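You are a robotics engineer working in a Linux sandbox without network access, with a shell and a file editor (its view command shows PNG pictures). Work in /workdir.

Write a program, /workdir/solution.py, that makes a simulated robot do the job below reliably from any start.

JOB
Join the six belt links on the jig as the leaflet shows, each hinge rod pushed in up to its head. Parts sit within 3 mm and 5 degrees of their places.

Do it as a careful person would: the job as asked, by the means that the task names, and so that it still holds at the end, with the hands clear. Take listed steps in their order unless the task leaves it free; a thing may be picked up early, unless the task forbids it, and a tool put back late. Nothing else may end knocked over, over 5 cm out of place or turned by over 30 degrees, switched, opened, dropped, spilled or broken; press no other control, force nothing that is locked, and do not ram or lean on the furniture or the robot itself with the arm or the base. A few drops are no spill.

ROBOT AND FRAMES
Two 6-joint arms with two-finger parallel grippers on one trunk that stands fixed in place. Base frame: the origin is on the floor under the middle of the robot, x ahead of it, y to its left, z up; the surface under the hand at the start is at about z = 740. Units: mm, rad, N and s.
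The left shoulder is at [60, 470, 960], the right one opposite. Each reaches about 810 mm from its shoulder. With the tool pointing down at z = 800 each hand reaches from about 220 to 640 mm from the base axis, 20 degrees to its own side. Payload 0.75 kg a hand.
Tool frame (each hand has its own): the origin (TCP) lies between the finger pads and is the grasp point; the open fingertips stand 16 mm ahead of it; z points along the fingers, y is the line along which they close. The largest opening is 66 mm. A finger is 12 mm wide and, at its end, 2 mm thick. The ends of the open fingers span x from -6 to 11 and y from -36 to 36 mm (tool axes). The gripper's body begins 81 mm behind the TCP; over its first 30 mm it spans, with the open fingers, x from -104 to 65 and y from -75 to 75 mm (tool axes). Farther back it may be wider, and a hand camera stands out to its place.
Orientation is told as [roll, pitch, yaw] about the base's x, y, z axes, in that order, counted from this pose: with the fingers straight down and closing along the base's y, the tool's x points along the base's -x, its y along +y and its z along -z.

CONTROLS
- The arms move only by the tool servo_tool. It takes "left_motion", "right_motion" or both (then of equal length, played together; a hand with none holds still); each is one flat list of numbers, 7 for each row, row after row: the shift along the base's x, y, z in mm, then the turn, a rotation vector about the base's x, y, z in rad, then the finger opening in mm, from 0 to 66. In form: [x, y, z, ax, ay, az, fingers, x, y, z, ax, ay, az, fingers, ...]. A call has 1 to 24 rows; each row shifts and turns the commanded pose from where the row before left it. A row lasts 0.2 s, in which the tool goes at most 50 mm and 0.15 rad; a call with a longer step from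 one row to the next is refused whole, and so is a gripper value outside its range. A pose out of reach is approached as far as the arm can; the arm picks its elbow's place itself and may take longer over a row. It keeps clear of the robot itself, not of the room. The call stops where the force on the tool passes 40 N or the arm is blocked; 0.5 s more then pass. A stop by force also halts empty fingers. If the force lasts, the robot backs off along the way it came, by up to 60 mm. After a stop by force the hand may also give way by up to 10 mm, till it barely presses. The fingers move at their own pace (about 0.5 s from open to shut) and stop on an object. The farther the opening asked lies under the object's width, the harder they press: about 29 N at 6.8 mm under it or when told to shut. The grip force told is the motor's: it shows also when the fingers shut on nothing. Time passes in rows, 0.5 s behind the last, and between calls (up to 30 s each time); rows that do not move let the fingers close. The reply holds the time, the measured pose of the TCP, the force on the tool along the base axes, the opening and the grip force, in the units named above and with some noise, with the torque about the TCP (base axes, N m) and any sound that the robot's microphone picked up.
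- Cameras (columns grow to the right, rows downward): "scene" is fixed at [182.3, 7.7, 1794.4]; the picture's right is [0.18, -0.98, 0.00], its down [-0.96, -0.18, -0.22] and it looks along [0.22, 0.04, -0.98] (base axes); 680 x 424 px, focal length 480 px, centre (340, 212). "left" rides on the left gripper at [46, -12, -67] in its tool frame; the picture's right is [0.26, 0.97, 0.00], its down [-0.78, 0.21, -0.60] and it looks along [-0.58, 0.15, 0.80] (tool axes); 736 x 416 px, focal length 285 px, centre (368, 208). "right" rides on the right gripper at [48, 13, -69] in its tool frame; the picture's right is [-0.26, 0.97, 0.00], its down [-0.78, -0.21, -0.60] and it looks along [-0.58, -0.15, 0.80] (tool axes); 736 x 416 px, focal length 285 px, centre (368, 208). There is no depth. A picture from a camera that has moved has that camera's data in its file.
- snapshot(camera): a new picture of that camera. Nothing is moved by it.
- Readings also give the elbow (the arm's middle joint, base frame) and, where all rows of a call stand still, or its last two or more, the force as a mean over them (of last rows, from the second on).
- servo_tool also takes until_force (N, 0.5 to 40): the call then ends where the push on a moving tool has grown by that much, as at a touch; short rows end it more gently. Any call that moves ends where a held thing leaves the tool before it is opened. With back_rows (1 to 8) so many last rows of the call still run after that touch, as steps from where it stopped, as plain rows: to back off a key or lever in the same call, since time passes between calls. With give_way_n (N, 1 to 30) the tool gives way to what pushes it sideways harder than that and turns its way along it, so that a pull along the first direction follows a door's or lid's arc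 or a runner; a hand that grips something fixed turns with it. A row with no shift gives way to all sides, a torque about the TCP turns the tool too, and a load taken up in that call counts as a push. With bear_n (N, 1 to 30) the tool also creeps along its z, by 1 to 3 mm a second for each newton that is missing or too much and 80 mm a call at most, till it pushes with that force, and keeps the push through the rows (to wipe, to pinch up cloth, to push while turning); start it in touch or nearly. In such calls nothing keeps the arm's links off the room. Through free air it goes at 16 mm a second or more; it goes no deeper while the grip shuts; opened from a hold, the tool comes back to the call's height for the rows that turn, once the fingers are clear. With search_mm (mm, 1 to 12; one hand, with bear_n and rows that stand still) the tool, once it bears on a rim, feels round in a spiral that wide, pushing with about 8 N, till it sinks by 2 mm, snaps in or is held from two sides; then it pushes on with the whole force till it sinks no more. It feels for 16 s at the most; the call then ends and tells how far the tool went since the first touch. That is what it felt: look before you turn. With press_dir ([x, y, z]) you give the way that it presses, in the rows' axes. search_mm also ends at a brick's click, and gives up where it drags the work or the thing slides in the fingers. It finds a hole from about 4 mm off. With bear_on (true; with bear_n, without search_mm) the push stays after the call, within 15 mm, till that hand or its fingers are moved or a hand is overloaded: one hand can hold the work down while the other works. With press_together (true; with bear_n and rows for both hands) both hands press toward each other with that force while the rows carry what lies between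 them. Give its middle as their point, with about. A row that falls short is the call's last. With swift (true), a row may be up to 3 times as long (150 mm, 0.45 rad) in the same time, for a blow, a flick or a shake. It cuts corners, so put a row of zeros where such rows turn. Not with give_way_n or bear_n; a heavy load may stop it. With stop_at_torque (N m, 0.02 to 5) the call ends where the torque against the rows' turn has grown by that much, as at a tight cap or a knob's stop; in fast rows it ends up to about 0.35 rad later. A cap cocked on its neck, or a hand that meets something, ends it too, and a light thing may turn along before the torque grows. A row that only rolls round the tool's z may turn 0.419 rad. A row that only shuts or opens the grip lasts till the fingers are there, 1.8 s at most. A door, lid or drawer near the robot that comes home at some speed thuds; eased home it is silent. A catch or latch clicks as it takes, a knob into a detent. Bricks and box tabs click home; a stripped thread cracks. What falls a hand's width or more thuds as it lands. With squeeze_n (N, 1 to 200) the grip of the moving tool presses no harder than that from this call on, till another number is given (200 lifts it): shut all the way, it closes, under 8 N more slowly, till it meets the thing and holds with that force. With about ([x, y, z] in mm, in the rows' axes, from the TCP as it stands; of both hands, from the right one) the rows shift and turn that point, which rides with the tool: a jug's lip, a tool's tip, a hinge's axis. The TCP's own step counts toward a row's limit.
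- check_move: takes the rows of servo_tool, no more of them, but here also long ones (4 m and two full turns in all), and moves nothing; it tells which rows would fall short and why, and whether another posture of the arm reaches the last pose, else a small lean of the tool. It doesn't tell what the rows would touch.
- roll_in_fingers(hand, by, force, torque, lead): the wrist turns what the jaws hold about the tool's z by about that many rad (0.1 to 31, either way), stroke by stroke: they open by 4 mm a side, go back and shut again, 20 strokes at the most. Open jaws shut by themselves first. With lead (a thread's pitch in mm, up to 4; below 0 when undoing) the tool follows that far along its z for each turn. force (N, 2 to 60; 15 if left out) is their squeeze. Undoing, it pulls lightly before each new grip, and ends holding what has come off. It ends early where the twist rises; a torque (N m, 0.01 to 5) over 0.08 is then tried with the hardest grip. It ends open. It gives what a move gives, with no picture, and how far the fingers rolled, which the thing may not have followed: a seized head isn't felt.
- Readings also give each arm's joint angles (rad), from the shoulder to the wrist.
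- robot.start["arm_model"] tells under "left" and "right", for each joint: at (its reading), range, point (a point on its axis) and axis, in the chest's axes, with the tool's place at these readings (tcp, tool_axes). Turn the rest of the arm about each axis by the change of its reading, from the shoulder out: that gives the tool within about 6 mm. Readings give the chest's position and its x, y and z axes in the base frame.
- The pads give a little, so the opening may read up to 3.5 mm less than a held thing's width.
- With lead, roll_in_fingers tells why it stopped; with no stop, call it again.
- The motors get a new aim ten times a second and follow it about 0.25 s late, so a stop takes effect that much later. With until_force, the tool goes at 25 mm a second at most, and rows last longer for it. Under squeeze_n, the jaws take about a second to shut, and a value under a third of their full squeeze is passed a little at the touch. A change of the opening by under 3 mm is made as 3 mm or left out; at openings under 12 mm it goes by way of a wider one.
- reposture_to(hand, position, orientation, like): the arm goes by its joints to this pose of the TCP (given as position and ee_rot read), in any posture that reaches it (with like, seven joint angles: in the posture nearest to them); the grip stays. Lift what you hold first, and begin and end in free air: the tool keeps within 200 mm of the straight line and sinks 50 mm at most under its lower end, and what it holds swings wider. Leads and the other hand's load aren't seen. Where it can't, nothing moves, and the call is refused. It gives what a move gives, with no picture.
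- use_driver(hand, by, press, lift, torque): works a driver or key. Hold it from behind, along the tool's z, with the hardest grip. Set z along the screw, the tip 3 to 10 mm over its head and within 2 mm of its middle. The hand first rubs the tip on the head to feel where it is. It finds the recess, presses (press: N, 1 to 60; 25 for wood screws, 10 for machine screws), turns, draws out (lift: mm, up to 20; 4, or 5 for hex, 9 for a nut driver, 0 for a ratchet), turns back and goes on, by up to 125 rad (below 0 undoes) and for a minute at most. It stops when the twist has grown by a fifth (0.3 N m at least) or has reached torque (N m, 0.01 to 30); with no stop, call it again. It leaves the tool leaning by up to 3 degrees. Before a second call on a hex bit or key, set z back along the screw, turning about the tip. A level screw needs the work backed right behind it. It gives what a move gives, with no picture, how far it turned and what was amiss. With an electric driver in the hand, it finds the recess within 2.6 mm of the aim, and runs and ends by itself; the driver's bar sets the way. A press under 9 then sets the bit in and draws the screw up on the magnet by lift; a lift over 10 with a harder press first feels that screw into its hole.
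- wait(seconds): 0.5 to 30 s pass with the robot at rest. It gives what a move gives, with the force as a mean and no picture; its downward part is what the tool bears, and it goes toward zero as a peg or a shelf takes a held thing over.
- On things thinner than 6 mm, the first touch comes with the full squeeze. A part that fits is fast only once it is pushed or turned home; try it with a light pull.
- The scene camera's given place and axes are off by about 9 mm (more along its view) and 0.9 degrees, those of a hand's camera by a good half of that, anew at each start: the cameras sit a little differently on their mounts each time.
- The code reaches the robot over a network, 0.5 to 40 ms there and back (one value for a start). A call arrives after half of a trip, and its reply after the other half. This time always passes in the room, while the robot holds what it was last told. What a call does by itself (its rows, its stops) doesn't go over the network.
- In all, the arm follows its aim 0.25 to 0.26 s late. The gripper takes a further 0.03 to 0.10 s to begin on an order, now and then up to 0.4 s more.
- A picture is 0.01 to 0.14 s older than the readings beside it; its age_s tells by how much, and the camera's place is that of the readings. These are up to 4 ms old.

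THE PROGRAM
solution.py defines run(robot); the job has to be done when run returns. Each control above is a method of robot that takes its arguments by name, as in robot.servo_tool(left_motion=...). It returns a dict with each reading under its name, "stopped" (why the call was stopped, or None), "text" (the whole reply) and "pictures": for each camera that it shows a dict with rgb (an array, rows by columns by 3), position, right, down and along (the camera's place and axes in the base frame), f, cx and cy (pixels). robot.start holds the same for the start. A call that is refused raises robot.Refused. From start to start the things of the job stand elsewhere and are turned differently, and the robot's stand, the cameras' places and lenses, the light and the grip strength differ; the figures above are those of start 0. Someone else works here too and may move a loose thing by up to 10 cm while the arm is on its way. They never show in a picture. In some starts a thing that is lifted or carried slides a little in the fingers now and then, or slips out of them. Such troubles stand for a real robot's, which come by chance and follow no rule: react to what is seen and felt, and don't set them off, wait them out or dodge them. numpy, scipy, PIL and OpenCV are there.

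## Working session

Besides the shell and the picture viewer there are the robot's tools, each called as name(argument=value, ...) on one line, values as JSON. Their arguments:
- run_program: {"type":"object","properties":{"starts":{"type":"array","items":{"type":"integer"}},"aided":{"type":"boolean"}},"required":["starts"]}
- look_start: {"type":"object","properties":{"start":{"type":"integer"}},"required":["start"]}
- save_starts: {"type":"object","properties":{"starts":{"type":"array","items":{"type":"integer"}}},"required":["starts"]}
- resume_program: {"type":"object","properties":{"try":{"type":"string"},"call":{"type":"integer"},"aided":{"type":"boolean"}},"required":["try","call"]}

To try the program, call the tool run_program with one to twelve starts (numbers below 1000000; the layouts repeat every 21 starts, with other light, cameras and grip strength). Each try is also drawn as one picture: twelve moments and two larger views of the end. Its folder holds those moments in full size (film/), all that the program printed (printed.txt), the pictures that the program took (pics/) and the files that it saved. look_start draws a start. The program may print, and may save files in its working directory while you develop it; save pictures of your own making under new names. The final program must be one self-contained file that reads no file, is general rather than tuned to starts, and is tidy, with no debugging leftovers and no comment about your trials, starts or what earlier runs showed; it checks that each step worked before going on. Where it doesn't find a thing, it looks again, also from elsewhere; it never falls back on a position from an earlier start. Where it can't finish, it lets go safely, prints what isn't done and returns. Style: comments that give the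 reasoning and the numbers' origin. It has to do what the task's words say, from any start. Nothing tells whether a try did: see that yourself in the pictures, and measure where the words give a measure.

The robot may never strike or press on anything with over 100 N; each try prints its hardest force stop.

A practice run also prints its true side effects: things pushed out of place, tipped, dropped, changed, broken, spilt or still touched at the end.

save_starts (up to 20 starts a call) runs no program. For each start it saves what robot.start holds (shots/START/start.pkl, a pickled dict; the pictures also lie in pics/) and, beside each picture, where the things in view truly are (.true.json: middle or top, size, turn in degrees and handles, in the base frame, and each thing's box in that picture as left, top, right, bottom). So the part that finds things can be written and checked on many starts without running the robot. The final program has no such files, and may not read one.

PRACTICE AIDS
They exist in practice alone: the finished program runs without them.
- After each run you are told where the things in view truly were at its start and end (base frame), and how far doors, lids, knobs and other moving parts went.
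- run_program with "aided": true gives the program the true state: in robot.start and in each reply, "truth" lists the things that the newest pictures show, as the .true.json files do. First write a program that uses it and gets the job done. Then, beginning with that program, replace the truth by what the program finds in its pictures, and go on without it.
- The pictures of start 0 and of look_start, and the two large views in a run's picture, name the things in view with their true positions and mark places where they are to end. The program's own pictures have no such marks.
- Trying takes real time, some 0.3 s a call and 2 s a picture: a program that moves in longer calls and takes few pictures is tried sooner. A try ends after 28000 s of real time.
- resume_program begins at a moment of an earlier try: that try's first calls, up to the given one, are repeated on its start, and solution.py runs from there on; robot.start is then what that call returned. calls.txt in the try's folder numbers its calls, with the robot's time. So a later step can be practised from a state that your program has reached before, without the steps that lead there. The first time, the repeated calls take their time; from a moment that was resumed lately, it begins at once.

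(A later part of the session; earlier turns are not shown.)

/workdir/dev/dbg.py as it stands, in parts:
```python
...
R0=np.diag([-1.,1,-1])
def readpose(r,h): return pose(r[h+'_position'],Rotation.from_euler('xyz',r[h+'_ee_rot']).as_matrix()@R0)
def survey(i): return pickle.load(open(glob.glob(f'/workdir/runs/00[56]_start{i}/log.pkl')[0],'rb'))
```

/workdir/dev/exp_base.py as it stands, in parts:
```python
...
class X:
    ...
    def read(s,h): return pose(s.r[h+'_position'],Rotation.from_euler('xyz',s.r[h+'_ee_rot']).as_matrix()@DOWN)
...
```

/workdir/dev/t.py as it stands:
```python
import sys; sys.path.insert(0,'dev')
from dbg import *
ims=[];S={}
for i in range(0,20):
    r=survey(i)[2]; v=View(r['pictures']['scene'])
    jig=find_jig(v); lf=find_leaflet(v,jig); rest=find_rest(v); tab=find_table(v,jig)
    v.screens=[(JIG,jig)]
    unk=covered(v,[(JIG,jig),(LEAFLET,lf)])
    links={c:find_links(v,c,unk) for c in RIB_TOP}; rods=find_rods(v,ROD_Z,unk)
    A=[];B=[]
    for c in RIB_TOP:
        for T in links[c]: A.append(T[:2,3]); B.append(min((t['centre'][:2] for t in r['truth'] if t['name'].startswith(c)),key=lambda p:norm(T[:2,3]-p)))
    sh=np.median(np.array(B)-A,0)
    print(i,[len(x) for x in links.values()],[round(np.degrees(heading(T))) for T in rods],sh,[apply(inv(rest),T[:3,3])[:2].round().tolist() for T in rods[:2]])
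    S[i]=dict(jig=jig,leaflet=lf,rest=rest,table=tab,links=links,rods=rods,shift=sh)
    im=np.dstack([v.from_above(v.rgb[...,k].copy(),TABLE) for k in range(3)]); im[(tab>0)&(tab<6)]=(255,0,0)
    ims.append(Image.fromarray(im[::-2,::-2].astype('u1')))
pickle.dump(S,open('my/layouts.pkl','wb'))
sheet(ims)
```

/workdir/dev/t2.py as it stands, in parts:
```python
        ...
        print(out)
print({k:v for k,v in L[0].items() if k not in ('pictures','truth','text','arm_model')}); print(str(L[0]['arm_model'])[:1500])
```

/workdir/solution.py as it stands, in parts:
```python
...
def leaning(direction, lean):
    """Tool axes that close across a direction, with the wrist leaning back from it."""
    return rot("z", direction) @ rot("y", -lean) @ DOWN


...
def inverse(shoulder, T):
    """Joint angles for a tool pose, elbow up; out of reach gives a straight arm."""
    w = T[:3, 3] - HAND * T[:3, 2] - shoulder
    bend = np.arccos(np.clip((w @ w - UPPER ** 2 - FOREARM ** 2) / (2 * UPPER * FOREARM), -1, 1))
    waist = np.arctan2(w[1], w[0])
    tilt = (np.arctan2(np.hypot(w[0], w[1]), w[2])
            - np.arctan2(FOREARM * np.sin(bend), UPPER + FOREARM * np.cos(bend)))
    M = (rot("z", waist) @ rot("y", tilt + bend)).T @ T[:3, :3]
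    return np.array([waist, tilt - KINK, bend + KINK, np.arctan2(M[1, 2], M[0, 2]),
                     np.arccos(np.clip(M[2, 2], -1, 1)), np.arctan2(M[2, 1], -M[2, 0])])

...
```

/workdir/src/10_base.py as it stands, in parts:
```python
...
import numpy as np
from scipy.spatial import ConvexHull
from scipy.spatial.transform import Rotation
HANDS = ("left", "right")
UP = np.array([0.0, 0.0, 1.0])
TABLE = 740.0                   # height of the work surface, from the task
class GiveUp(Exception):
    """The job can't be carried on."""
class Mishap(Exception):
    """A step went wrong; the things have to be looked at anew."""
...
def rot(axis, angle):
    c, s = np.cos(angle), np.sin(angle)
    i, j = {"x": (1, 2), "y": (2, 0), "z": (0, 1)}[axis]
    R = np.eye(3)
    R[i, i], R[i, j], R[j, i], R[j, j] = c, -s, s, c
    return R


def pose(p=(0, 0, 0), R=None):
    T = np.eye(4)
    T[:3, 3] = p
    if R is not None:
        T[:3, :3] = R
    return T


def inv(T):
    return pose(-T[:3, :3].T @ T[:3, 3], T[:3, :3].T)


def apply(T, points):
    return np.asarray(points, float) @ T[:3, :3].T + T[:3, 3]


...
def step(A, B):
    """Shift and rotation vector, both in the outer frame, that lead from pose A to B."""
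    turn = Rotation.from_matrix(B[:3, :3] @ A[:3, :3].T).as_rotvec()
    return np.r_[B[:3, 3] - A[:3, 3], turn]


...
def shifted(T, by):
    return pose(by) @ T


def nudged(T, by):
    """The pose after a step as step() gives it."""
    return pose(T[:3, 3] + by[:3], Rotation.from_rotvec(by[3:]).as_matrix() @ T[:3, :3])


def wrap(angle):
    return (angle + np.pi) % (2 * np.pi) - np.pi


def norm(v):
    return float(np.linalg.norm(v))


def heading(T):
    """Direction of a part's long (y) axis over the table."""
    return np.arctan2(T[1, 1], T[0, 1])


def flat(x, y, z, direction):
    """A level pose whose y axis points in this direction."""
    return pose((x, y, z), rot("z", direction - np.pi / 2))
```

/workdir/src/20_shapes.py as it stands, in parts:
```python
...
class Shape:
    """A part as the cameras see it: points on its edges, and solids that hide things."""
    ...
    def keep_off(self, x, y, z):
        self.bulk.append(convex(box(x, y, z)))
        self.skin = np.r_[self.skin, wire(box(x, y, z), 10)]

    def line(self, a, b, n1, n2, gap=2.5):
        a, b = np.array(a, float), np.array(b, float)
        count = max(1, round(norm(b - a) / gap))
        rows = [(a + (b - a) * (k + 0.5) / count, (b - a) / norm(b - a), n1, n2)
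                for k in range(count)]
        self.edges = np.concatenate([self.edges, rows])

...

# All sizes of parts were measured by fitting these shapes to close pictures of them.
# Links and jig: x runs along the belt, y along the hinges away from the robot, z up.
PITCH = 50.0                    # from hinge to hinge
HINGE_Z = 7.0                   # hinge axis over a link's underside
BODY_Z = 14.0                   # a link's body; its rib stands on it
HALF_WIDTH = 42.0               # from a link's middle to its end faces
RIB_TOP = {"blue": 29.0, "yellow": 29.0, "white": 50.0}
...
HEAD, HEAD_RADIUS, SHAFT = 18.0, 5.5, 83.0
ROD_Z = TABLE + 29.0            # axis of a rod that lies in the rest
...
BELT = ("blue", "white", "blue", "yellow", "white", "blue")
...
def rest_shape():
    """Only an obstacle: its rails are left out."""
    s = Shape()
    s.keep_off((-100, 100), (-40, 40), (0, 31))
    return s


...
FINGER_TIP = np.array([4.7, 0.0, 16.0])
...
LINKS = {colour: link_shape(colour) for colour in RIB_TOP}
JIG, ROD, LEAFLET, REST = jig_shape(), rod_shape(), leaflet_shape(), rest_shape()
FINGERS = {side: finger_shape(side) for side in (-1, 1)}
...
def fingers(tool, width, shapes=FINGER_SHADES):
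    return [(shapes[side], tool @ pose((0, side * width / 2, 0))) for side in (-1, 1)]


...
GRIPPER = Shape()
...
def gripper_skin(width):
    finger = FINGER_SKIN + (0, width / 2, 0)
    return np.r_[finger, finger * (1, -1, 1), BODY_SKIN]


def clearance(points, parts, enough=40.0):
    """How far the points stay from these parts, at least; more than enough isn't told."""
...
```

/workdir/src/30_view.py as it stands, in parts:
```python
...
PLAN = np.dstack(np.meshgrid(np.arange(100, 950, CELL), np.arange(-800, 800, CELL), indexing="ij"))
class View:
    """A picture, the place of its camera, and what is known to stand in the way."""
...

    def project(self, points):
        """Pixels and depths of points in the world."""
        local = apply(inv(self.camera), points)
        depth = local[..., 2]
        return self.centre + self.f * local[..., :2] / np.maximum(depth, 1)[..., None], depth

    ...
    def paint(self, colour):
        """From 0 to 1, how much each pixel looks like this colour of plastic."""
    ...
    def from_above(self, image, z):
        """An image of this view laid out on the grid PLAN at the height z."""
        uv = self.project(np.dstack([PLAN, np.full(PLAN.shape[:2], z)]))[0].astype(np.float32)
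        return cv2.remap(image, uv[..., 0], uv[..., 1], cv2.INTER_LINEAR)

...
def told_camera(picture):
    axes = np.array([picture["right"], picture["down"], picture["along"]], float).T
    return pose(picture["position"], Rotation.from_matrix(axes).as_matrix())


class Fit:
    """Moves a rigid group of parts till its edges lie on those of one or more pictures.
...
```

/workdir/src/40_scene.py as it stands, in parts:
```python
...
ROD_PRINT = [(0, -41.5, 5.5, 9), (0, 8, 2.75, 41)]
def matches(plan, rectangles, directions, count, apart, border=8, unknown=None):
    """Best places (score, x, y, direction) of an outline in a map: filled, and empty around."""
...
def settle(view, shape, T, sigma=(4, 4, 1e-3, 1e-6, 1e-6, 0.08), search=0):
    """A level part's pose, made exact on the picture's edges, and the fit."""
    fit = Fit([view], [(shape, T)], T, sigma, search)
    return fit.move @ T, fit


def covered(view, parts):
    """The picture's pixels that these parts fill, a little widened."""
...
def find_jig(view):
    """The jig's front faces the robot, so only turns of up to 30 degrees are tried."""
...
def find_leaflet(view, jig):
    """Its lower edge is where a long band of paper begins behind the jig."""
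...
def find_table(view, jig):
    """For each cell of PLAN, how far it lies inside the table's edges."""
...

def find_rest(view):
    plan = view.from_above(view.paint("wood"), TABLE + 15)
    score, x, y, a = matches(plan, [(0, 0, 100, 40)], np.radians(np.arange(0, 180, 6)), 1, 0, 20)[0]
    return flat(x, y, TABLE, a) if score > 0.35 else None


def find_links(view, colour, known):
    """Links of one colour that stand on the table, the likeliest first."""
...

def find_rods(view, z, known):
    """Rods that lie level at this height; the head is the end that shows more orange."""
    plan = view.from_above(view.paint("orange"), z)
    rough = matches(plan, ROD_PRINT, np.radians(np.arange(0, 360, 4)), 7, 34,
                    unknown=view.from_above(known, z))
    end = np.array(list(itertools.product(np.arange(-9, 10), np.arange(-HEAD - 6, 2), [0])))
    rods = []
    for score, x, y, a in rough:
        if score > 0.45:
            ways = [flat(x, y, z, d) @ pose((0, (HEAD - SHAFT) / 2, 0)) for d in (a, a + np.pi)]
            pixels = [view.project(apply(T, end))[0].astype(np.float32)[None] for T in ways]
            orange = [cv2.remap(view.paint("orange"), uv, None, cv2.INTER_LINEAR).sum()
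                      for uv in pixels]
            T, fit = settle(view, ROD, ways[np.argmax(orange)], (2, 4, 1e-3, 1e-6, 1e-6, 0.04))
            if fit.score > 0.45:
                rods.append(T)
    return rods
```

```bash
cd /workdir; python - <<'E'
s=open('src/40_scene.py').read()
a=s.index('def find_rods')
s=s[:a]+'''def find_rods(view, z, known):
    """Rods that lie level at this height."""
    plan = view.from_above(view.paint("orange"), z)
    rough = matches(plan, ROD_PRINT, np.radians(np.arange(0, 360, 4)), 14, 12,
                    unknown=view.from_above(known, z))
    # A blurred rod matches nearly as well end for end; in doubt its head is toward the robot.
    rough.sort(key=lambda m: -m[0] - 0.02 * np.cos(m[3]))
    rods = []
    for score, x, y, a in rough:
        again = any((np.abs(apply(inv(T), (x, y, z))[:2] - (0, 32)) < (12, 70)).all() for T in rods)
        if score > 0.45 and not again:
            T = flat(x, y, z, a) @ pose((0, (HEAD - SHAFT) / 2, 0))
            T, fit = settle(view, ROD, T, (2, 4, 1e-3, 1e-6, 1e-6, 0.04))
            if fit.score > 0.45:
                rods.append(T)
    return rods
'''
s=s.replace('''def find_rest(view):''','''def find_rest(view):
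    """The wooden rest, or None."""''')
open('src/40_scene.py','w').write(s)
s=open('src/20_shapes.py').read()
s=s.replace('''    """Only an obstacle: its rails are left out."""
    s = Shape()
    s.keep_off((-100, 100), (-40, 40), (0, 31))''','''    """The rods' rest, as an obstacle only."""
    s = Shape()
    s.keep_off((-100, 100), (-40, 40), (0, 31))''')
s=s.replace('''# All sizes of parts''','''class Thing:
    """A shape at a pose; it unpacks like the pairs that Fit and clearance take."""

    def __init__(self, shape, T):
        self.shape, self.T = shape, T

    def __iter__(self):
        return iter((self.shape, self.T))


# All sizes of parts''')
open('src/20_shapes.py','w').write(s)

s=open('src/10_base.py').read()
s=s.replace('''def wrap(angle):''','''def between(A, B, count):
    """So many poses on the straight way from A to B, the last of them B."""
    return [nudged(A, step(A, B) * k / count) for k in range(1, count + 1)]


def wrap(angle):''')
open('src/10_base.py','w').write(s)
E
cat > src/50_arm.py <<'E'
# ---------------------------------------------------------------- arms

# Lengths and joint ranges as robot.start["arm_model"] gives them. The joints are counted as
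# waist, shoulder, elbow, forearm roll, wrist bend, wrist roll. The wrist is kept bent by
# 0.2 rad at least: when it is straight, its two roll joints swing wildly.
UPPER, KINK, FOREARM, HAND = np.hypot(300, 60), np.arctan2(60, 300), 300.0, 199.7
LOWEST = np.array([-3.05, -1.81, 0.04, -3.05, 0.2, -3.05])
HIGHEST = np.array([3.05, 1.22, 3.10, 3.05, 2.19, 3.05])
STRETCH = UPPER + FOREARM - 2.5         # the wrist's farthest, with the elbow still a bit bent
DOWN = np.diag([-1.0, 1.0, -1.0])       # the tool's axes at roll, pitch and yaw 0
OPEN = 66.0
# By how much a moving joint trails its aim for friction: three quarters of what was measured,
# so that making up for it never overshoots.
FRICTION = np.array([0.003, 0.011, 0.005, 0.004, 0.004, 0.004])


def leaning(direction, lean):
    """Tool axes that close across a direction, with the wrist leaning back from it."""
    return rot("z", direction) @ rot("y", -lean) @ DOWN


def facing(T):
    """The direction across which a tool closes, as leaning() takes it."""
    return heading(T) - np.pi / 2


def forward(shoulder, q):
    """The poses of the forearm (at the elbow) and of the tool for these joint angles."""
    upper = rot("z", q[0]) @ rot("y", q[1] + KINK)
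    fore = pose(shoulder + UPPER * upper[:, 2], rot("z", q[0]) @ rot("y", q[1] + q[2]))
    wrist = pose((0, 0, FOREARM), rot("z", q[3]) @ rot("y", q[4]) @ rot("z", q[5]))
    return fore, fore @ wrist @ pose((0, 0, HAND))


def inverse(shoulder, T):
    """Joint angles, elbow up, and the wrist's distance, for one tool pose or an array of them."""
    w = T[..., :3, 3] - HAND * T[..., :3, 2] - shoulder
    distance = np.linalg.norm(w, axis=-1)
    cosine = (distance ** 2 - UPPER ** 2 - FOREARM ** 2) / (2 * UPPER * FOREARM)
    bend = np.arccos(np.clip(cosine, -1, 1))
    waist = np.arctan2(w[..., 1], w[..., 0])
    tilt = (np.arctan2(np.hypot(w[..., 0], w[..., 1]), w[..., 2])
            - np.arctan2(FOREARM * np.sin(bend), UPPER + FOREARM * np.cos(bend)))
    fore = Rotation.from_euler("ZY", np.stack([waist, tilt + bend], axis=-1)).as_matrix()
    M = np.swapaxes(fore, -1, -2) @ T[..., :3, :3]
    return np.stack([waist, tilt - KINK, bend + KINK, np.arctan2(M[..., 1, 2], M[..., 0, 2]),
                     np.arccos(np.clip(M[..., 2, 2], -1, 1)),
                     np.arctan2(M[..., 2, 1], -M[..., 2, 0])], axis=-1), distance


class Arm:
    """One arm, moved by the true poses of its tool, in the frame of the scene camera's map.

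    The true pose differs from the readings by an offset in each joint and by the map's shift;
    both are learnt from pictures of the jig. What that leaves over at the latest picture is
    kept as a local correction.
    """

    def __init__(self, robot, hand):
        self.robot, self.hand = robot, hand
        self.side = 1 if hand == "left" else -1
        self.shoulder = (np.array(robot.start["chest position"])
                         + robot.start["arm_model"][hand]["point"][1])
        self.offsets, self.shift, self.local = np.zeros(6), np.zeros(3), np.zeros(6)
        self.sightings = []
        self.take(robot.start)
        self.aim, self.width = self.read, OPEN      # as last told
        self.goal = self.angles                     # where the joints are meant to be
        self.way = np.zeros(6)                      # -1 to 1: how each joint moved last
        self.lag = np.zeros(6)                      # how far the aim must lead, beyond friction
        self.mount = None                           # the camera, in the tool's frame
        self.load = None                            # the held Thing, posed in the tool's frame

    def take(self, reply):
        turn = Rotation.from_euler("xyz", reply[self.hand + "_ee_rot"]).as_matrix()
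        self.read = pose(reply[self.hand + "_position"], turn @ DOWN)
        self.angles = inverse(self.shoulder, self.read)[0]
        self.opening = reply[self.hand + "_width"]
        self.force = np.array(reply[self.hand + "_wrist_force"])

    def true_pose(self, angles):
        T = shifted(forward(self.shoulder, angles + self.offsets)[1], self.shift)
        return nudged(T, self.local)

    @property
    def tool(self):
        return self.true_pose(self.angles)

    def solve(self, T):
        """Motor angles and the wrist's distance for true tool poses."""
        T = np.array(T)
        T[..., :3, 3] -= self.shift + self.local[:3]
        T[..., :3, :3] = Rotation.from_rotvec(-self.local[3:]).as_matrix() @ T[..., :3, :3]
        q, distance = inverse(self.shoulder, T)
        return q - self.offsets, distance

    def strain(self, T, spare=1.0):
        """How awkward poses are: 0 if easy, infinite if too near the end of the arm's range."""
        q, distance = self.solve(T)
        within = ((q > LOWEST + 0.1 * spare) & (q < HIGHEST - 0.1 * spare)).all(-1)
        cost = np.maximum(distance - 560, 0) / 20 + 5 * np.maximum(0.5 - q[..., 4], 0)
        return np.where(within & (distance < STRETCH - 6 * spare), cost, np.inf)

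    def correct(self, true):
        """Takes the tool to be at this pose now."""
        self.local = np.zeros(6)
        self.local = step(self.tool, true)

    def learn(self, true):
        """Fits the joint offsets and the map's shift to all poses seen at the jig so far."""
        if all(np.abs(self.angles - q).max() > 0.08 for q, _ in self.sightings):
            self.sightings.append((self.angles, true))
        # Expected sizes of the nine unknowns, and of what they leave unexplained (mm, rad).
        sizes = np.array([0.012, 0.012, 0.012, 0.035, 0.035, 0.035, 25, 25, 8])
        noise = np.array([1.5, 1.5, 1.5, 0.007, 0.007, 0.007])

        def misfit(x):
            misses = [step(shifted(forward(self.shoulder, q + x[:6])[1], x[6:]), T) / noise
                      for q, T in self.sightings]
            return np.concatenate(misses + [x / sizes])

        x = least_squares(misfit, np.r_[self.offsets, self.shift], x_scale=sizes).x
        self.offsets, self.shift = x[:6], x[6:]
        self.correct(true)

    def move(self, path, pace=30.0, width=None, **options):
        """Goes through true poses at so many mm a row; returns why it stopped, or None."""
        self.width = self.width if width is None else width
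        rows, last = [], self.true_pose(self.goal)
        for T in path:
            way = step(last, T)
            for point in between(last, T, int(max(norm(way[:3]) / pace, norm(way[3:]) / 0.11)) + 1):
                if np.isinf(self.strain(point, spare=0)):
                    raise Mishap(f"the {self.hand} arm can't reach")
                rows.append(self.solve(point)[0])
            last = T
        return self.play(rows, **options)

    def play(self, goals, **options):
        rows = []
        for q in goals:
            self.way = np.clip(self.way + (q - self.goal) / 0.002, -1, 1)
            aim = q + self.lag + FRICTION * self.way
            aim[2] = max(aim[2], KINK + 0.1)        # the elbow is never told to lock straight
            aim = forward(self.shoulder, np.clip(aim, LOWEST - (0, 0, 0, 0, 0.1, 0), HIGHEST))[1]
            way = step(self.aim, aim)
            count = int(max(norm(way[:3]) / 49, norm(way[3:]) / 0.148)) + 1     # a row's limits
            rows += [[*(way / count), self.width]] * count
            self.aim, self.goal = aim, q
        for k in range(0, len(rows), 24):
            motion = {self.hand + "_motion": np.ravel(rows[k:k + 24]).tolist()}
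            reply = self.robot.servo_tool(**motion, **options)
            self.take(reply)
            stopped = reply["stopped"] or ("out of reach" in reply["text"] and "out of reach")
            if stopped:
                # The rows left undone aren't told, so the aim is taken to be at the hand.
                self.aim, self.goal = self.read, self.angles
                self.way, self.lag = np.zeros(6), np.zeros(6)
                return stopped
        return None

    def go(self, path, pace=30.0, width=None):
        """A move that is meant to touch nothing."""
        stopped = self.move(path, pace, width)
        if stopped:
            raise Mishap(f"the {self.hand} arm stopped: {stopped}")

    def pause(self, seconds=0.5):
        self.take(self.robot.wait(seconds=seconds))

    def grip(self, width, rows=5):
        """Opens or shuts the fingers, which may be up to 1 s in starting and travelling."""
        self.width = width
        self.play([self.goal] * rows)

    def allow_for_lag(self, share=1.0):
        self.lag += share * np.clip(self.goal - self.angles, -0.04, 0.04)

    def miss(self, T, point=(0, 0, 0)):
        """From where a point of the tool is to where it would be at the pose T."""
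        return apply(T, point) - apply(self.tool, point)

    def creep(self, T, tolerance=3.0, stride=12.0):
        """Goes to T in short moves, each of which makes up for the miss of the one before."""
        start = self.true_pose(self.goal)
        stages = between(start, T, int(norm(step(start, T)[:3]) / stride) + 1)
        for k, stage in enumerate(stages + [T] * 3):
            if k >= len(stages) and norm(self.miss(T)) < tolerance:
                break
            self.allow_for_lag(0.7 if k else 0)
            self.go([stage], pace=8)

    def approach(self, T, way, tolerance, point=FINGER_TIP, run=24.0, tries=8):
        """Comes to T along a direction, and again, till a point of the tool is near that line.

        The joints stick, so small corrections at the goal do nothing or too much; but the
        same run-up ends at the same place within a millimetre, and so does what follows it.
        """
        for _ in range(tries):
            self.go([shifted(T, -run * way)] * 2 + between(shifted(T, -run * way), T, 6), pace=12)
            miss = self.miss(T, point)
            along, turn = miss @ way, step(self.tool, T)[3:]
            if norm(miss - along * way) < tolerance and abs(along) < 2.5 and norm(turn) < 0.02:
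                return True
            self.allow_for_lag(1.0 if norm(miss) > 3 else 0.6)
        return False
E
sed -i 's/^from scipy.spatial import ConvexHull/from scipy.optimize import least_squares\nfrom scipy.spatial import ConvexHull/' src/10_base.py
cat > src/60_room.py <<'E'
# ---------------------------------------------------------------- what stands where

SLOTS = [pose(((k - 2.5) * PITCH, 0, 0)) for k in range(6)]                     # on the jig
HINGES = [pose(((k - 2) * PITCH, -HALF_WIDTH + 0.5, HINGE_Z)) for k in range(5)]    # rods, home
FOREARM_SKIN = np.array([(x, y, z) for x in (-30, 30) for y in (-30, 30) for z in range(0, 331, 30)])


class Room:
    """The arms, what is known of the things on the table, and ways between them."""

    def __init__(self, robot):
        self.robot = robot
        self.arms = [Arm(robot, hand) for hand in HANDS]
        self.jig = self.table = None
        self.leaflet, self.rest = [], []
        self.links, self.rods = [], []          # still loose
        self.belt, self.hinged = [], {}         # links on the jig, and rods in them by hinge

    def other(self, arm):
        return self.arms[arm is self.arms[0]]

    def things(self, *without):
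        everything = ([self.jig] + self.leaflet + self.rest + self.links + self.rods + self.belt
                      + list(self.hinged.values()))
        return [t for t in everything if t is not None and t not in without]

    def hand_parts(self, arm):
        load = [(arm.load.shape, arm.tool @ arm.load.T)] if arm.load else []
        return [(GRIPPER, arm.tool)] + fingers(arm.tool, arm.opening) + load

    def room_for(self, arm, T, width, things, load=None):
        """The clearance of a gripper at T, of its forearm and of what it holds."""
        fore = shifted(forward(arm.shoulder, arm.solve(T)[0] + arm.offsets)[0], arm.shift)
        points = np.r_[apply(T, gripper_skin(width)), apply(fore, FOREARM_SKIN)]
        height = points[:, 2].min() - TABLE
        if load:
            points = np.r_[points, apply(T @ load.T, load.shape.skin)]
        return min(height, clearance(points, things))

    # ------------------------------------------------------------ travelling

    def arc(self, arm, A, B, pull):
        """Poses from A to B that swing the wrist about the shoulder, drawn in on the way."""
        ends = []
        for T in (A, B):
            w = T[:3, 3] - HAND * T[:3, 2] - arm.shoulder - arm.shift
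            waist = np.arctan2(w[1], w[0])
            ends.append([waist, np.hypot(w[0], w[1]), T[2, 3], wrap(facing(T) - waist)])
        a, b = np.array(ends)
        tilts = [pose(R=rot("z", -facing(T)) @ T[:3, :3]) for T in (A, B)]
        length = max(abs(b[0] - a[0]) * 700, abs(b[1] - a[1]) + 2 * pull, abs(b[2] - a[2]),
                     abs(b[3] + b[0] - a[3] - a[0]) * 200, norm(step(*tilts)) * 200)
        count, path = int(length / 24) + 1, []
        for k, tilt in enumerate(between(*tilts, count), 1):
            waist, radius, z, turn = a + (b - a) * k / count
            radius -= pull * np.sqrt(abs(np.sin(np.pi * k / count)))
            R = rot("z", waist + turn) @ tilt[:3, :3]
            p = arm.shoulder + arm.shift + radius * rot("z", waist)[:, 0] + HAND * R[:, 2]
            path.append(pose((p[0], p[1], z), R))
        return path

    def route(self, arm, goal, width):
        """The lowest free way to goal, as a rise and a path; a thing that slips falls little."""
        start = arm.tool
        things = self.things() + self.hand_parts(self.other(arm))
        ends = [self.room_for(arm, T, width, things, arm.load) for T in (start, goal)]
        for margin in (18, 8):
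            for rise, pull in sorted(itertools.product((0, 20, 40, 70, 110, 160), (0, 40, 90, 150)),
                                     key=lambda c: c[0] + 0.5 * c[1]):
                z = min(start[2, 3], goal[2, 3]) + rise
                A, B = (shifted(T, UP * max(z - T[2, 3], 0)) for T in (start, goal))
                path = self.arc(arm, A, B, pull) + between(B, goal, int(rise / 24) + 1)
                if np.isinf(arm.strain([A] + path, spare=0.2)).any():
                    continue
                if np.abs(np.diff(arm.solve([A] + path)[0], axis=0)).max() > 0.6:
                    continue        # a roll joint would have to go round the other way
                # Near its ends the way can't be freer than they are.
                if all(self.room_for(arm, T, width, things, arm.load) >= min(
                        [margin] + [room - 1 + norm(step(T, end)[:3]) / 5
                                    for room, end in zip(ends, (start, goal))]) for T in path):
                    return A, path
        return None

    def travel(self, arm, goal, width=None):
        """Takes a hand through free air; an empty one may stand upright on the way."""
        width = arm.width if width is None else width
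        for via in (False, True):
            if via and not arm.load:
                self.stand_up(arm)
            route = self.route(arm, goal, max(width, arm.width))
            if route:
                # Rising leaves the soft joints at their lowest, so what is learnt of their lag
                # here keeps the hand at or over its way.
                if route[0][2, 3] > arm.tool[2, 3] + 1:
                    arm.go([route[0]])
                    arm.allow_for_lag()
                return arm.go(route[1], width=width)
        raise Mishap(f"the {arm.hand} hand finds no free way")

    def stand_up(self, arm):
        """Brings a hand upright and high over the table, at an easy reach."""
        here = arm.angles[0]
        goal = pose(arm.shoulder + arm.shift + (*(380 * rot("z", here)[:2, 0]), 0), leaning(here, 0))
        route = self.route(arm, goal, arm.width)
        if route:
            arm.go([route[0]] + route[1])

    def park(self, arm):
        """Takes a hand to the side, out of the scene camera's view of the table."""
        direction = arm.side * 1.2
        goal = pose(arm.shoulder + arm.shift + (100, arm.side * 270, 40), leaning(direction, 0))
        if norm(arm.miss(goal)) > 60:
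            self.travel(arm, goal)

    # ------------------------------------------------------------ looking

    def picture(self, camera):
        return self.robot.snapshot(camera=camera)["pictures"][camera]

    def view(self, arm, *without):
        """A new picture from a hand, with all known things but these as screens."""
        arm.pause()
        screens = (fingers(arm.tool, arm.opening) + self.things(*without)
                   + self.hand_parts(self.other(arm))[:3])
        if arm.load and arm.load not in without:
            screens.append((arm.load.shape, arm.tool @ arm.load.T))
        return View(self.picture(arm.hand), arm.tool @ arm.mount, screens)

    def calibrate(self, arm):
        """Finds the camera's place on the hand from the fingers, dark against the table."""
        for reach, turn in ((340, 0), (380, -0.5), (420, -0.3), (340, -0.8)):
            R = leaning(arm.side * turn, 0)
            self.travel(arm, pose(arm.shoulder + reach * rot("z", arm.side * turn)[:, 0] + 40 * UP, R))
            arm.pause()
            picture = self.picture(arm.hand)
            view = View(picture, inv(arm.read) @ told_camera(picture))
            # The task's "good half" of 9 mm and 0.9 degrees, most of it along the view.
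            fit = Fit([view], fingers(np.eye(4), arm.opening, FINGERS),
                      pose(FINGER_TIP, view.camera[:3, :3]), (3, 3, 8, 0.006, 0.006, 0.006), 3)
            if fit.score > 0.7:
                arm.mount = inv(fit.move) @ view.camera
                return
        raise GiveUp(f"the {arm.hand} camera doesn't show its fingers")

    def sight_jig(self, arm, view=None, doubt=(3, 0.015)):
        """Sets right where the hand is taken to be, by the jig and the links on it."""
        parts = [self.jig] + self.belt
        view = view or self.view(arm)
        view.screens = [part for part in view.screens if part not in parts]
        for wider in (1, 3):
            fit = Fit([view], parts, arm.tool, wider * np.repeat(doubt, 3),
                      search=4 if wider * doubt[0] > 5 else 0)
            if fit.score > 0.55 and fit.count > 80:
                view.follow(inv(fit.move))
                arm.learn(inv(fit.move) @ arm.tool)
                return True
        return False

    def get_bearings(self, arm):
        """Looks at the jig from high up and from three sides, which ties the arm to the map."""
        seen = 0
        for turn, lean, height in ((-0.5, 0.3, 170), (0.3, 0.45, 130), (-1.1, 0.5, 110),
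                                   (-0.7, 0.2, 220), (0, 0.4, 170), (-0.3, 0.6, 110)):
            direction = heading(self.jig.T) + arm.side * turn
            for aside in range(60, 400, 40):
                goal = pose(apply(self.jig.T, (-arm.side * aside, 0, height))
                            - height * np.tan(lean + 0.3) * rot("z", direction)[:, 0],
                            leaning(direction, lean))
                if arm.strain(goal, spare=2) < 1.5 and self.room_for(
                        arm, goal, OPEN, self.things()) >= 40:
                    self.travel(arm, goal)
                    seen += self.sight_jig(arm, doubt=(6, 0.025) if seen else (18, 0.035))
                    break
            if seen == 3:
                return
        if not seen:
            raise GiveUp(f"the {arm.hand} camera doesn't find the jig")

    def survey(self):
        """Finds all loose things anew in the scene camera's picture."""
        for arm in self.arms:
            self.park(arm)
        view = View(self.picture("scene"))
        if self.jig is None:
            jig = find_jig(view)
            if jig is None:
                raise Mishap("the jig isn't to be seen")
            self.jig, self.table = Thing(JIG, jig), find_table(view, jig)
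        leaflet, rest = find_leaflet(view, self.jig.T), find_rest(view)
        self.leaflet = self.leaflet if leaflet is None else [Thing(LEAFLET, leaflet)]
        self.rest = self.rest if rest is None else [Thing(REST, rest)]
        view.screens = [self.jig] + self.belt
        known = covered(view, [self.jig] + self.leaflet + self.belt)
        self.links = []
        for colour in RIB_TOP:
            wanted = BELT[len(self.belt):].count(colour)
            found = find_links(view, colour, known)[:wanted] if wanted else []
            self.links += [Thing(LINKS[colour], T) for T in found]
        self.rods = [Thing(ROD, T) for T in find_rods(view, ROD_Z, known)]
E
python - <<'E'
s=open('/workdir/src/30_view.py').read()
s=s.replace('''    def project(self, points):''','''    def follow(self, motion):
        """Moves the camera, with what rides along with it, to where it has turned out to be."""
        self.camera = motion @ self.camera
        self.screens = [part if isinstance(part, Thing) else (part[0], motion @ part[1])
                        for part in self.screens]

    def project(self, points):''')
open('/workdir/src/30_view.py','w').write(s)
E
cat > src/70_plan.py <<'E'
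# ---------------------------------------------------------------- planning a link's moves

HALF_TURN = pose(R=rot("z", np.pi))
LEANS = np.radians([0, 10, 20, 28, 35, 41, 46])     # more would put the camera on the table
SKEWS = np.radians([0, -15, 15, -30, 30, -45, 45, -60, 60])
HOVER = 55.0                    # from here the hand's camera shows all of a link
RIB_OPENING = 22.0              # leaves room for a white neighbour's rib, 50 mm to the side


def rib_hold(colour, lean, along):
    """The tool in the frame of a link that it holds by the rib, so far along from the middle.

    The fingertips' lower corner stays 4 mm over the body, or 17 mm under a tall rib's top.
    """
    R = leaning(np.pi / 2, lean)
    z = max(BODY_Z + 4, RIB_TOP[colour] - 17) + 5 * np.sin(lean)
    return pose((0, along, z) - R @ FINGER_TIP, R)


def holds(colour):
    """All ways to hold a link with what each costs; near the middle and half upright is best."""
    ways = list(itertools.product(LEANS, (-26, -14, 0, 8, 17, 27)))
    return (np.array([rib_hold(colour, *way) for way in ways]),
            np.array([abs(lean - 0.45) + abs(along - 5) / 30 for lean, along in ways]))


def tightness(room):
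    """What it costs to have only so many mm of room; the hand is placed to about 2 mm."""
    return np.inf if room < 3 else max(12 - room, 0) / 3


class Pick:
    """A way to take a link: tool pose, opening, way in, and the slide before the lift."""

    def __init__(self, arm, link, tool, hold, cost):
        self.arm, self.link, self.tool, self.hold, self.cost = arm, link, tool, hold, cost
        self.width = self.way = self.slide = None


class Planner:
    """Chooses arms and holds. The arms are short, so many links go by a free spot first."""

    def __init__(self, room):
        self.room = room

    def rough_picks(self, link, arms, skews=SKEWS):
        """Picks within reach, the cheapest first, not yet checked for room.

        A skewed hand turns the link into line as it shuts; that reaches links whose rib lies
        across the arm.
        """
        ways, costs = holds(link.shape.colour)
        tips = ways[:, :3, :3] @ FINGER_TIP + ways[:, :3, 3]
        picks = []
        for arm, T, skew in itertools.product(arms, (link.T, link.T @ HALF_TURN), skews):
            spins = [pose(tip) @ pose(R=rot("z", skew)) @ pose(-tip) for tip in tips]
            tools = T @ spins @ ways
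            total = (costs + np.maximum(arm.strain(tools), arm.strain(pose(UP * 25) @ tools))
                     + (1.5 + 2 * abs(skew) if skew else 0))
            picks += [Pick(arm, link, tools[k], ways[k], total[k])
                      for k in np.flatnonzero(np.isfinite(total))]
        return sorted(picks, key=lambda pick: pick.cost)

    def work_out(self, pick, things):
        """Finds a pick's opening, way in and way out; returns what its tightness costs."""
        arm, tool, link = pick.arm, pick.tool, pick.link
        rib = [(Shape.rib_of(link.shape), link.T)]
        widths = [w for w in (RIB_OPENING, 14, 34, 46, 56, OPEN)
                  if clearance(apply(tool, gripper_skin(w)), rib) > 4][:2]
        best = -np.inf
        for width, way in itertools.product(widths, (-UP, tool[:3, 2])):
            if best >= 12 or np.isinf(arm.strain(shifted(tool, -HOVER * way), spare=0.5)):
                continue
            room = np.inf
            for back in (0, 12, 24, 40, HOVER):
                room = min(room, self.room.room_for(arm, shifted(tool, -back * way), width, things))
                if room < 3:
                    break
            if room > best + 1:
                best, pick.width, pick.way = room, width, way
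        if best < 3:
            return np.inf
        held = tool @ inv(pick.hold)
        ends = min((link.T, link.T @ HALF_TURN), key=lambda T: norm(step(T, held)[3:]))
        start = clearance(apply(link.T, link.shape.skin), things)
        if any(clearance(apply(T, link.shape.skin), things) < min(start, 3) - 1
               for T in between(ends, held, 4)):
            return np.inf
        pick.slide = self.way_out(arm, tool, Thing(link.shape, inv(pick.hold)), things)
        return np.inf if pick.slide is None else tightness(best) + norm(pick.slide) / 30

    def way_out(self, arm, tool, load, things):
        """The shortest slide over the table after which a held thing can be lifted freely."""
        start = self.room.room_for(arm, tool, 5, things, load)
        slides = [length * rot("z", heading(self.room.jig.T) + k * np.pi / 4)[:, 0]
                  for length in (10, 20, 32, 46) for k in (0, 4, 1, 3, 5, 7, 2, 6)]
        for slide in [np.zeros(3)] + slides:
            out = shifted(tool, slide + 3 * UP)
            rise = between(out, shifted(out, 60 * UP), 5)
            if np.isinf(arm.strain([out] + rise, spare=0.5)).any():
                continue
            if (all(self.room.room_for(arm, T, 5, things, load) > (8 if slide.any() else 5)
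                    for T in rise)
                    and all(self.room.room_for(arm, T, 5, things, load) > min(start, 4) - 1
                            for T in between(tool, out, 3))):
                return slide
        return None

    def picks(self, link, arms=None, things=None, most=None):
        """Picks that fit, the cheapest first; of like ones, only the first that fits."""
        things = self.room.things(link) if things is None else things
        found, kinds = [], set()
        for pick in self.rough_picks(link, arms or self.room.arms):
            if found and pick.cost > min(p.cost for p in found) + 3 or len(found) == most:
                break
            kind = (pick.arm, pick.hold.tobytes())
            if kind not in kinds:
                pick.cost += self.work_out(pick, things)
                if np.isfinite(pick.cost):
                    found.append(pick)
                    kinds.add(kind)
        return sorted(found, key=lambda pick: pick.cost)

    def setting(self, arm, tool, things):
        """What it costs to bring the tool straight down to this pose and to open it there."""
        poses = [shifted(tool, UP * up) for up in (0, 20, HOVER)]
        cost = arm.strain(poses).max()
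        for T in poses:
            if np.isfinite(cost):
                cost += tightness(self.room.room_for(arm, T, RIB_OPENING, things)) / 2
        return cost

    def spots(self, things):
        """Places (x, y) on the table, well inside its edges and clear of all things."""
        grid = (slice(None, None, 15),) * 2
        points = PLAN[grid][self.room.table[grid] > 70]
        points = points[np.linalg.norm(points - self.room.jig.T[:2, 3], axis=1) < 450]
        return [p for p in points if clearance(np.r_[p, TABLE + 35][None], things, 70)
                + clearance(np.r_[p, TABLE + 5][None], things, 70) > 2 * 45]

    def by_a_spot(self, picks, seats, things):
        """The best pick and free spot from where a link can go on to its seat in one move."""
        link = picks[0].link
        places = np.array([flat(*p, TABLE, a) for p in self.spots(things)
                           for a in np.arange(16) * np.pi / 8])
        if not len(places):
            return None
        both = np.array([places, places @ HALF_TURN])
        onward = np.array([cost + arm.strain(both @ hold).min(0) for cost, arm, hold in seats])
        there = np.array([pick.cost + pick.arm.strain(places @ pick.hold) for pick in picks])
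        total = there.min(0) + onward.min(0) + sum(
            np.linalg.norm(places[:, :2, 3] - T[:2, 3], axis=1) for T in (link.T, self.seat)) / 150
        found = []
        for k in np.argsort(total)[:400]:
            if np.isinf(total[k]) or found and total[k] > min(f[0] for f in found):
                break
            free = clearance(apply(places[k], link.shape.skin), things)
            if free < 15:
                continue
            first = [(there[j, k] + self.setting(picks[j].arm, places[k] @ picks[j].hold, things), j)
                     for j in np.argsort(there[:, k])[:3]]
            second = [seats[j][0] + self.setting(seats[j][1], T @ seats[j][2], things)
                      for j in np.argsort(onward[:, k])[:3] for T in both[:, k]]
            cost = (total[k] - there[:, k].min() - onward[:, k].min() + min(first)[0] + min(second)
                    + max(30 - free, 0) / 15)
            if np.isfinite(cost):
                found.append((cost, picks[min(first)[1]], places[k]))
        return min(found, key=lambda f: f[0], default=None)

    def seats(self, colour, slot, things):
        """(cost, arm, hold) for all ways to set a link on its slot."""
        self.seat = self.room.jig.T @ SLOTS[slot]
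        found = [(cost + self.setting(arm, self.seat @ hold, things), arm, hold)
                 for arm in self.room.arms for hold, cost in zip(*holds(colour))]
        return sorted((f for f in found if np.isfinite(f[0])), key=lambda f: f[0])

    def towards(self, link, slot, direct=True):
        """(cost, pick, place) of the best first move of a link; no place means its slot."""
        things = self.room.things(link)
        seats, picks = self.seats(link.shape.colour, slot, things), self.picks(link)
        if not seats or not picks:
            return None
        moves = [(pick.cost + cost + norm(step(link.T, self.seat)[:3]) / 150, pick, None)
                 for pick in picks for cost, arm, hold in seats
                 if direct and arm is pick.arm and np.array_equal(hold, pick.hold)]
        # A second grasp is worth about as much as 5 mm of room on either side.
        if not moves or min(m[0] for m in moves) > 6:
            relay = self.by_a_spot(picks, seats, things)
            moves += [(relay[0] + 3, *relay[1:])] if relay else []
        return min(moves, key=lambda m: m[0], default=None)
E
python - <<'E'
s=open('/workdir/src/70_plan.py').read()
s=s.replace("rib = [(Shape.rib_of(link.shape), link.T)]\n        widths = [w for w in (RIB_OPENING, 14, 34, 46, 56, OPEN)\n                  if clearance(apply(tool, gripper_skin(w)), rib) > 4][:2]","widths = [w for w in (RIB_OPENING, 14, 34, 46, 56, OPEN)\n                  if clearance(apply(tool, gripper_skin(w)), [link]) > 3.5][:2]")
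open('/workdir/src/70_plan.py','w').write(s)
E
cat > dev/plan_test.py <<'E'
import sys; sys.path.insert(0,'dev')
from dbg import *
S=pickle.load(open('my/layouts.pkl','rb'))
class Fake: start=survey(0)[0]
def mk(i):
    s=S[i]; room=Room(Fake)
    for a in room.arms: a.shift=np.r_[-s['shift'],0]
    room.jig=Thing(JIG,s['jig']); room.leaflet=[Thing(LEAFLET,s['leaflet'])]; room.rest=[Thing(REST,s['rest'])]; room.table=s['table']
    room.links=[Thing(LINKS[c],T) for c in s['links'] for T in s['links'][c]]; room.rods=[Thing(ROD,T) for T in s['rods']]
    return room
def desc(p):
    lean=np.degrees(np.arccos(-p.tool[2,2])); sk=np.degrees((facing(p.tool)-heading(p.link.T)+np.pi/2)%np.pi-np.pi/2)
    return f'{p.arm.hand[0]} c{p.cost:.1f} l{lean:.0f} o{apply(p.hold,FINGER_TIP)[1]:.0f}'+(f' sk{sk:.0f}' if abs(sk)>1 else '')+(f' w{p.width:.0f}' if p.width!=22 else '')+(f' sl{norm(p.slide):.0f}' if p.slide.any() else '')+(' ax' if p.way[2]>-.999 else '')
if __name__=='__main__':
  for i in map(int,sys.argv[1:]) if sys.argv[1:] else range(20):
    room=mk(i); P=Planner(room); t0=time.time(); out=f'{i}:'
    for l in room.links:
        ps=P.picks(l); out+=f' | {l.shape.colour[0]} '+(desc(ps[0]) if ps else f'NONE {l.T[:2,3].round()}')
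    out+=' seats '+' '.join((lambda s:f'{s[0][1].hand[0]}{s[0][0]:.1f}' if s else 'NONE')(P.seats(BELT[k],k,[room.jig]+room.leaflet)) for k in range(6))
    print(out,f'{time.time()-t0:.0f}s',flush=True)
E
python dev/t.py | cut -c1-40 | tr '\n' ';'; time python dev/plan_test.py
```

```text
0 [3, 1, 2] [-14, -12, -12, -13, -15] [-;1 [3, 1, 2] [-32, -32, -32, -32, -32] [ ;2 [3, 1, 2] [-29, -30, -29, -29, -29] [-;3 [3, 1, 2] [20, 20, 20, 20, 20] [11.57 ;4 [3, 1, 2] [34, 34, 34, 35, 34] [-22.37;5 [3, 1, 2] [12, 12, 12, 12, 13] [ -1.11;6 [3, 1, 2] [10, 8, 8, 8, 10] [ 6.84 25.;7 [3, 1, 2] [35, 35, 35, 35, 35] [-15.59;8 [3, 1, 2] [15, 15, 15, 15, 15] [-5.78 ;9 [3, 1, 2] [27, 27, 27, 27, 27] [22.89 ;10 [3, 1, 2] [11, 12, 12, 12, 11] [-11.8;11 [3, 1, 2] [6, 5, 3, 6, 3] [42.03 15.4;12 [3, 1, 2] [-27, -27, -27, -27, -28] [;13 [3, 1, 2] [-9, -9, -7, -7, -8] [ 2.75;14 [3, 1, 2] [-10, -12, -11, -11, -11] [;15 [3, 1, 2] [6, 8, 8, 8, 7] [  5.9  -19;16 [3, 1, 2] [-5, -5, -5, -5, -4] [18.63;17 [3, 1, 2] [3, 3, 2, 3, 3] [ 2.99 -6.7;18 [3, 1, 2] [-4, -5, -4, -4, -4] [-21.1;19 [3, 1, 2] [41, 38, 38, 36, -145] [21.;0: | b l c0.1 l28 o8 | b l c0.2 l20 o8 | b l c0.1 l28 o8 | y l c0.1 l28 o8 | w l c0.1 l28 o8 | w l c3.4 l28 o8 sk-15 sl20 seats l0.6 l0.1 l0.6 l0.6 r0.3 r0.6 5s
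1: | b l c0.1 l28 o8 | b l c0.1 l28 o8 | b r c3.6 l28 o8 sl20 | y l c0.1 l28 o8 | w r c0.9 l20 o8 sl20 | w l c1.4 l35 o17 w14 sl20 seats l0.6 l0.1 r0.8 r0.6 r0.1 r0.6 7s
2: | b l c0.4 l10 o8 | b r c2.2 l10 o-14 w14 sl32 | b l c4.1 l28 o0 sk-15 | y l c0.4 l10 o8 | w l c0.1 l28 o8 | w l c0.1 l28 o8 seats l0.6 l0.1 l0.6 r0.6 r0.1 r0.6 8s
3: | b l c0.3 l35 o8 | b l c0.4 l41 o8 | b l c0.2 l20 o8 | y l c0.1 l28 o8 | w l c0.1 l28 o8 | w l c0.1 l28 o8 seats l0.6 l0.4 r1.0 r0.8 r0.1 r0.6 4s
4: | b l c0.1 l28 o8 | b l c0.2 l20 o8 | b l c0.1 l28 o8 | y l c0.1 l28 o8 | w l c0.1 l28 o8 | w l c0.1 l28 o8 seats l0.6 l0.1 l0.6 l0.6 r0.1 r0.6 4s
5: | b NONE [748. 409.] | b l c0.1 l28 o8 | b r c0.1 l28 o8 | y l c0.1 l28 o8 | w l c0.1 l28 o8 | w l c0.1 l28 o8 seats l0.6 l0.1 l0.9 l1.7 r1.9 r0.9 4s
6: | b l c2.7 l28 o8 sk-30 w34 | b l c0.2 l20 o8 | b l c0.3 l35 o8 | y l c0.1 l28 o8 | w l c0.1 l28 o8 | w l c1.3 l28 o-14 w14 sl20 seats l0.7 l0.1 l0.6 l0.6 l0.1 r0.8 5s
7: | b l c0.1 l28 o8 | b l c0.1 l28 o8 | b r c0.1 l28 o8 | y l c0.1 l28 o8 | w r c0.3 l35 o8 | w NONE [676.  83.] seats l0.9 r0.5 r0.7 r0.6 r0.1 r0.6 4s
8: | b l c0.1 l28 o8 | b l c0.1 l28 o8 | b l c0.1 l28 o8 | y l c0.1 l28 o8 | w l c0.1 l28 o8 | w l c0.1 l28 o8 seats l0.6 l0.1 l0.6 r0.8 r0.1 r0.6 6s
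9: | b l c0.1 l28 o8 | b l c0.2 l20 o8 | b l c0.1 l28 o8 | y l c0.1 l28 o8 | w l c0.1 l28 o8 | w l c0.1 l28 o8 seats l0.7 l0.1 l0.6 l0.6 l0.1 l0.6 5s
10: | b l c0.4 l10 o8 | b l c0.1 l28 o8 | b l c2.8 l28 o-26 w14 sl20 | y l c0.1 l28 o8 | w l c0.1 l28 o8 | w r c0.1 l28 o8 seats l0.6 l0.1 l0.8 l1.3 r1.9 r0.9 7s
11: | b l c0.1 l28 o8 | b l c0.1 l28 o8 | b l c0.5 l20 o8 sl10 | y l c0.1 l28 o8 | w l c0.1 l28 o8 | w l c0.1 l28 o8 seats l0.6 l0.1 l0.6 l0.6 r0.1 r0.6 5s
12: | b l c0.1 l28 o8 | b l c0.2 l20 o8 | b l c0.1 l28 o8 | y l c0.1 l28 o8 | w r c1.3 l20 o0 w14 sl32 | w l c0.1 l28 o8 seats l0.6 l0.1 l0.6 l0.6 r0.3 r0.6 7s
13: | b l c0.1 l28 o8 | b l c0.1 l28 o8 | b l c0.3 l20 o8 | y l c0.4 l10 o8 | w l c0.1 l28 o8 | w r c0.8 l28 o8 sl20 seats l0.6 l0.1 r0.8 r0.6 r0.1 r0.6 6s
14: | b l c0.1 l28 o8 | b l c0.5 l46 o8 | b l c0.6 l0 o8 | y l c0.1 l28 o8 | w l c0.1 l28 o8 | w l c0.1 l28 o8 seats l0.6 l0.1 l0.6 l0.6 r0.3 r0.6 5s
15: | b l c0.1 l28 o8 | b l c0.1 l28 o8 | b l c0.1 l28 o8 | y l c0.1 l28 o8 | w l c0.2 l20 o8 | w l c0.1 l28 o8 seats l0.6 l0.1 l0.9 r1.0 r0.3 r0.6 4s
16: | b l c0.5 l10 o0 w14 | b l c3.4 l41 o8 sk45 w56 | b l c0.1 l28 o8 | y l c0.1 l28 o8 | w r c0.2 l20 o8 | w l c7.9 l46 o-26 sk60 w46 seats l0.6 l0.4 r1.0 r0.8 r0.1 r0.6 5s
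17: | b l c0.1 l28 o8 | b l c0.2 l20 o8 | b l c0.2 l20 o8 | y l c0.1 l28 o8 | w l c0.1 l28 o8 | w l c0.1 l28 o8 seats l0.6 l0.1 l0.6 l0.6 l0.1 r0.8 4s
18: | b l c0.1 l28 o8 | b l c0.7 l35 o0 | b l c0.8 l28 o8 sl20 | y l c0.1 l28 o8 | w l c0.2 l28 o0 | w l c0.1 l28 o8 seats l0.6 l0.1 l0.9 r0.9 r0.2 r0.6 5s
19: | b l c0.1 l28 o8 | b l c0.1 l28 o8 | b l c0.1 l28 o8 | y l c0.1 l28 o8 | w l c0.7 l35 o8 | w l c0.1 l28 o8 seats l0.6 l0.1 l0.6 r0.8 r0.1 r0.6 5s
real	1m44.393s
user	1m38.067s
sys	0m0.179s
```

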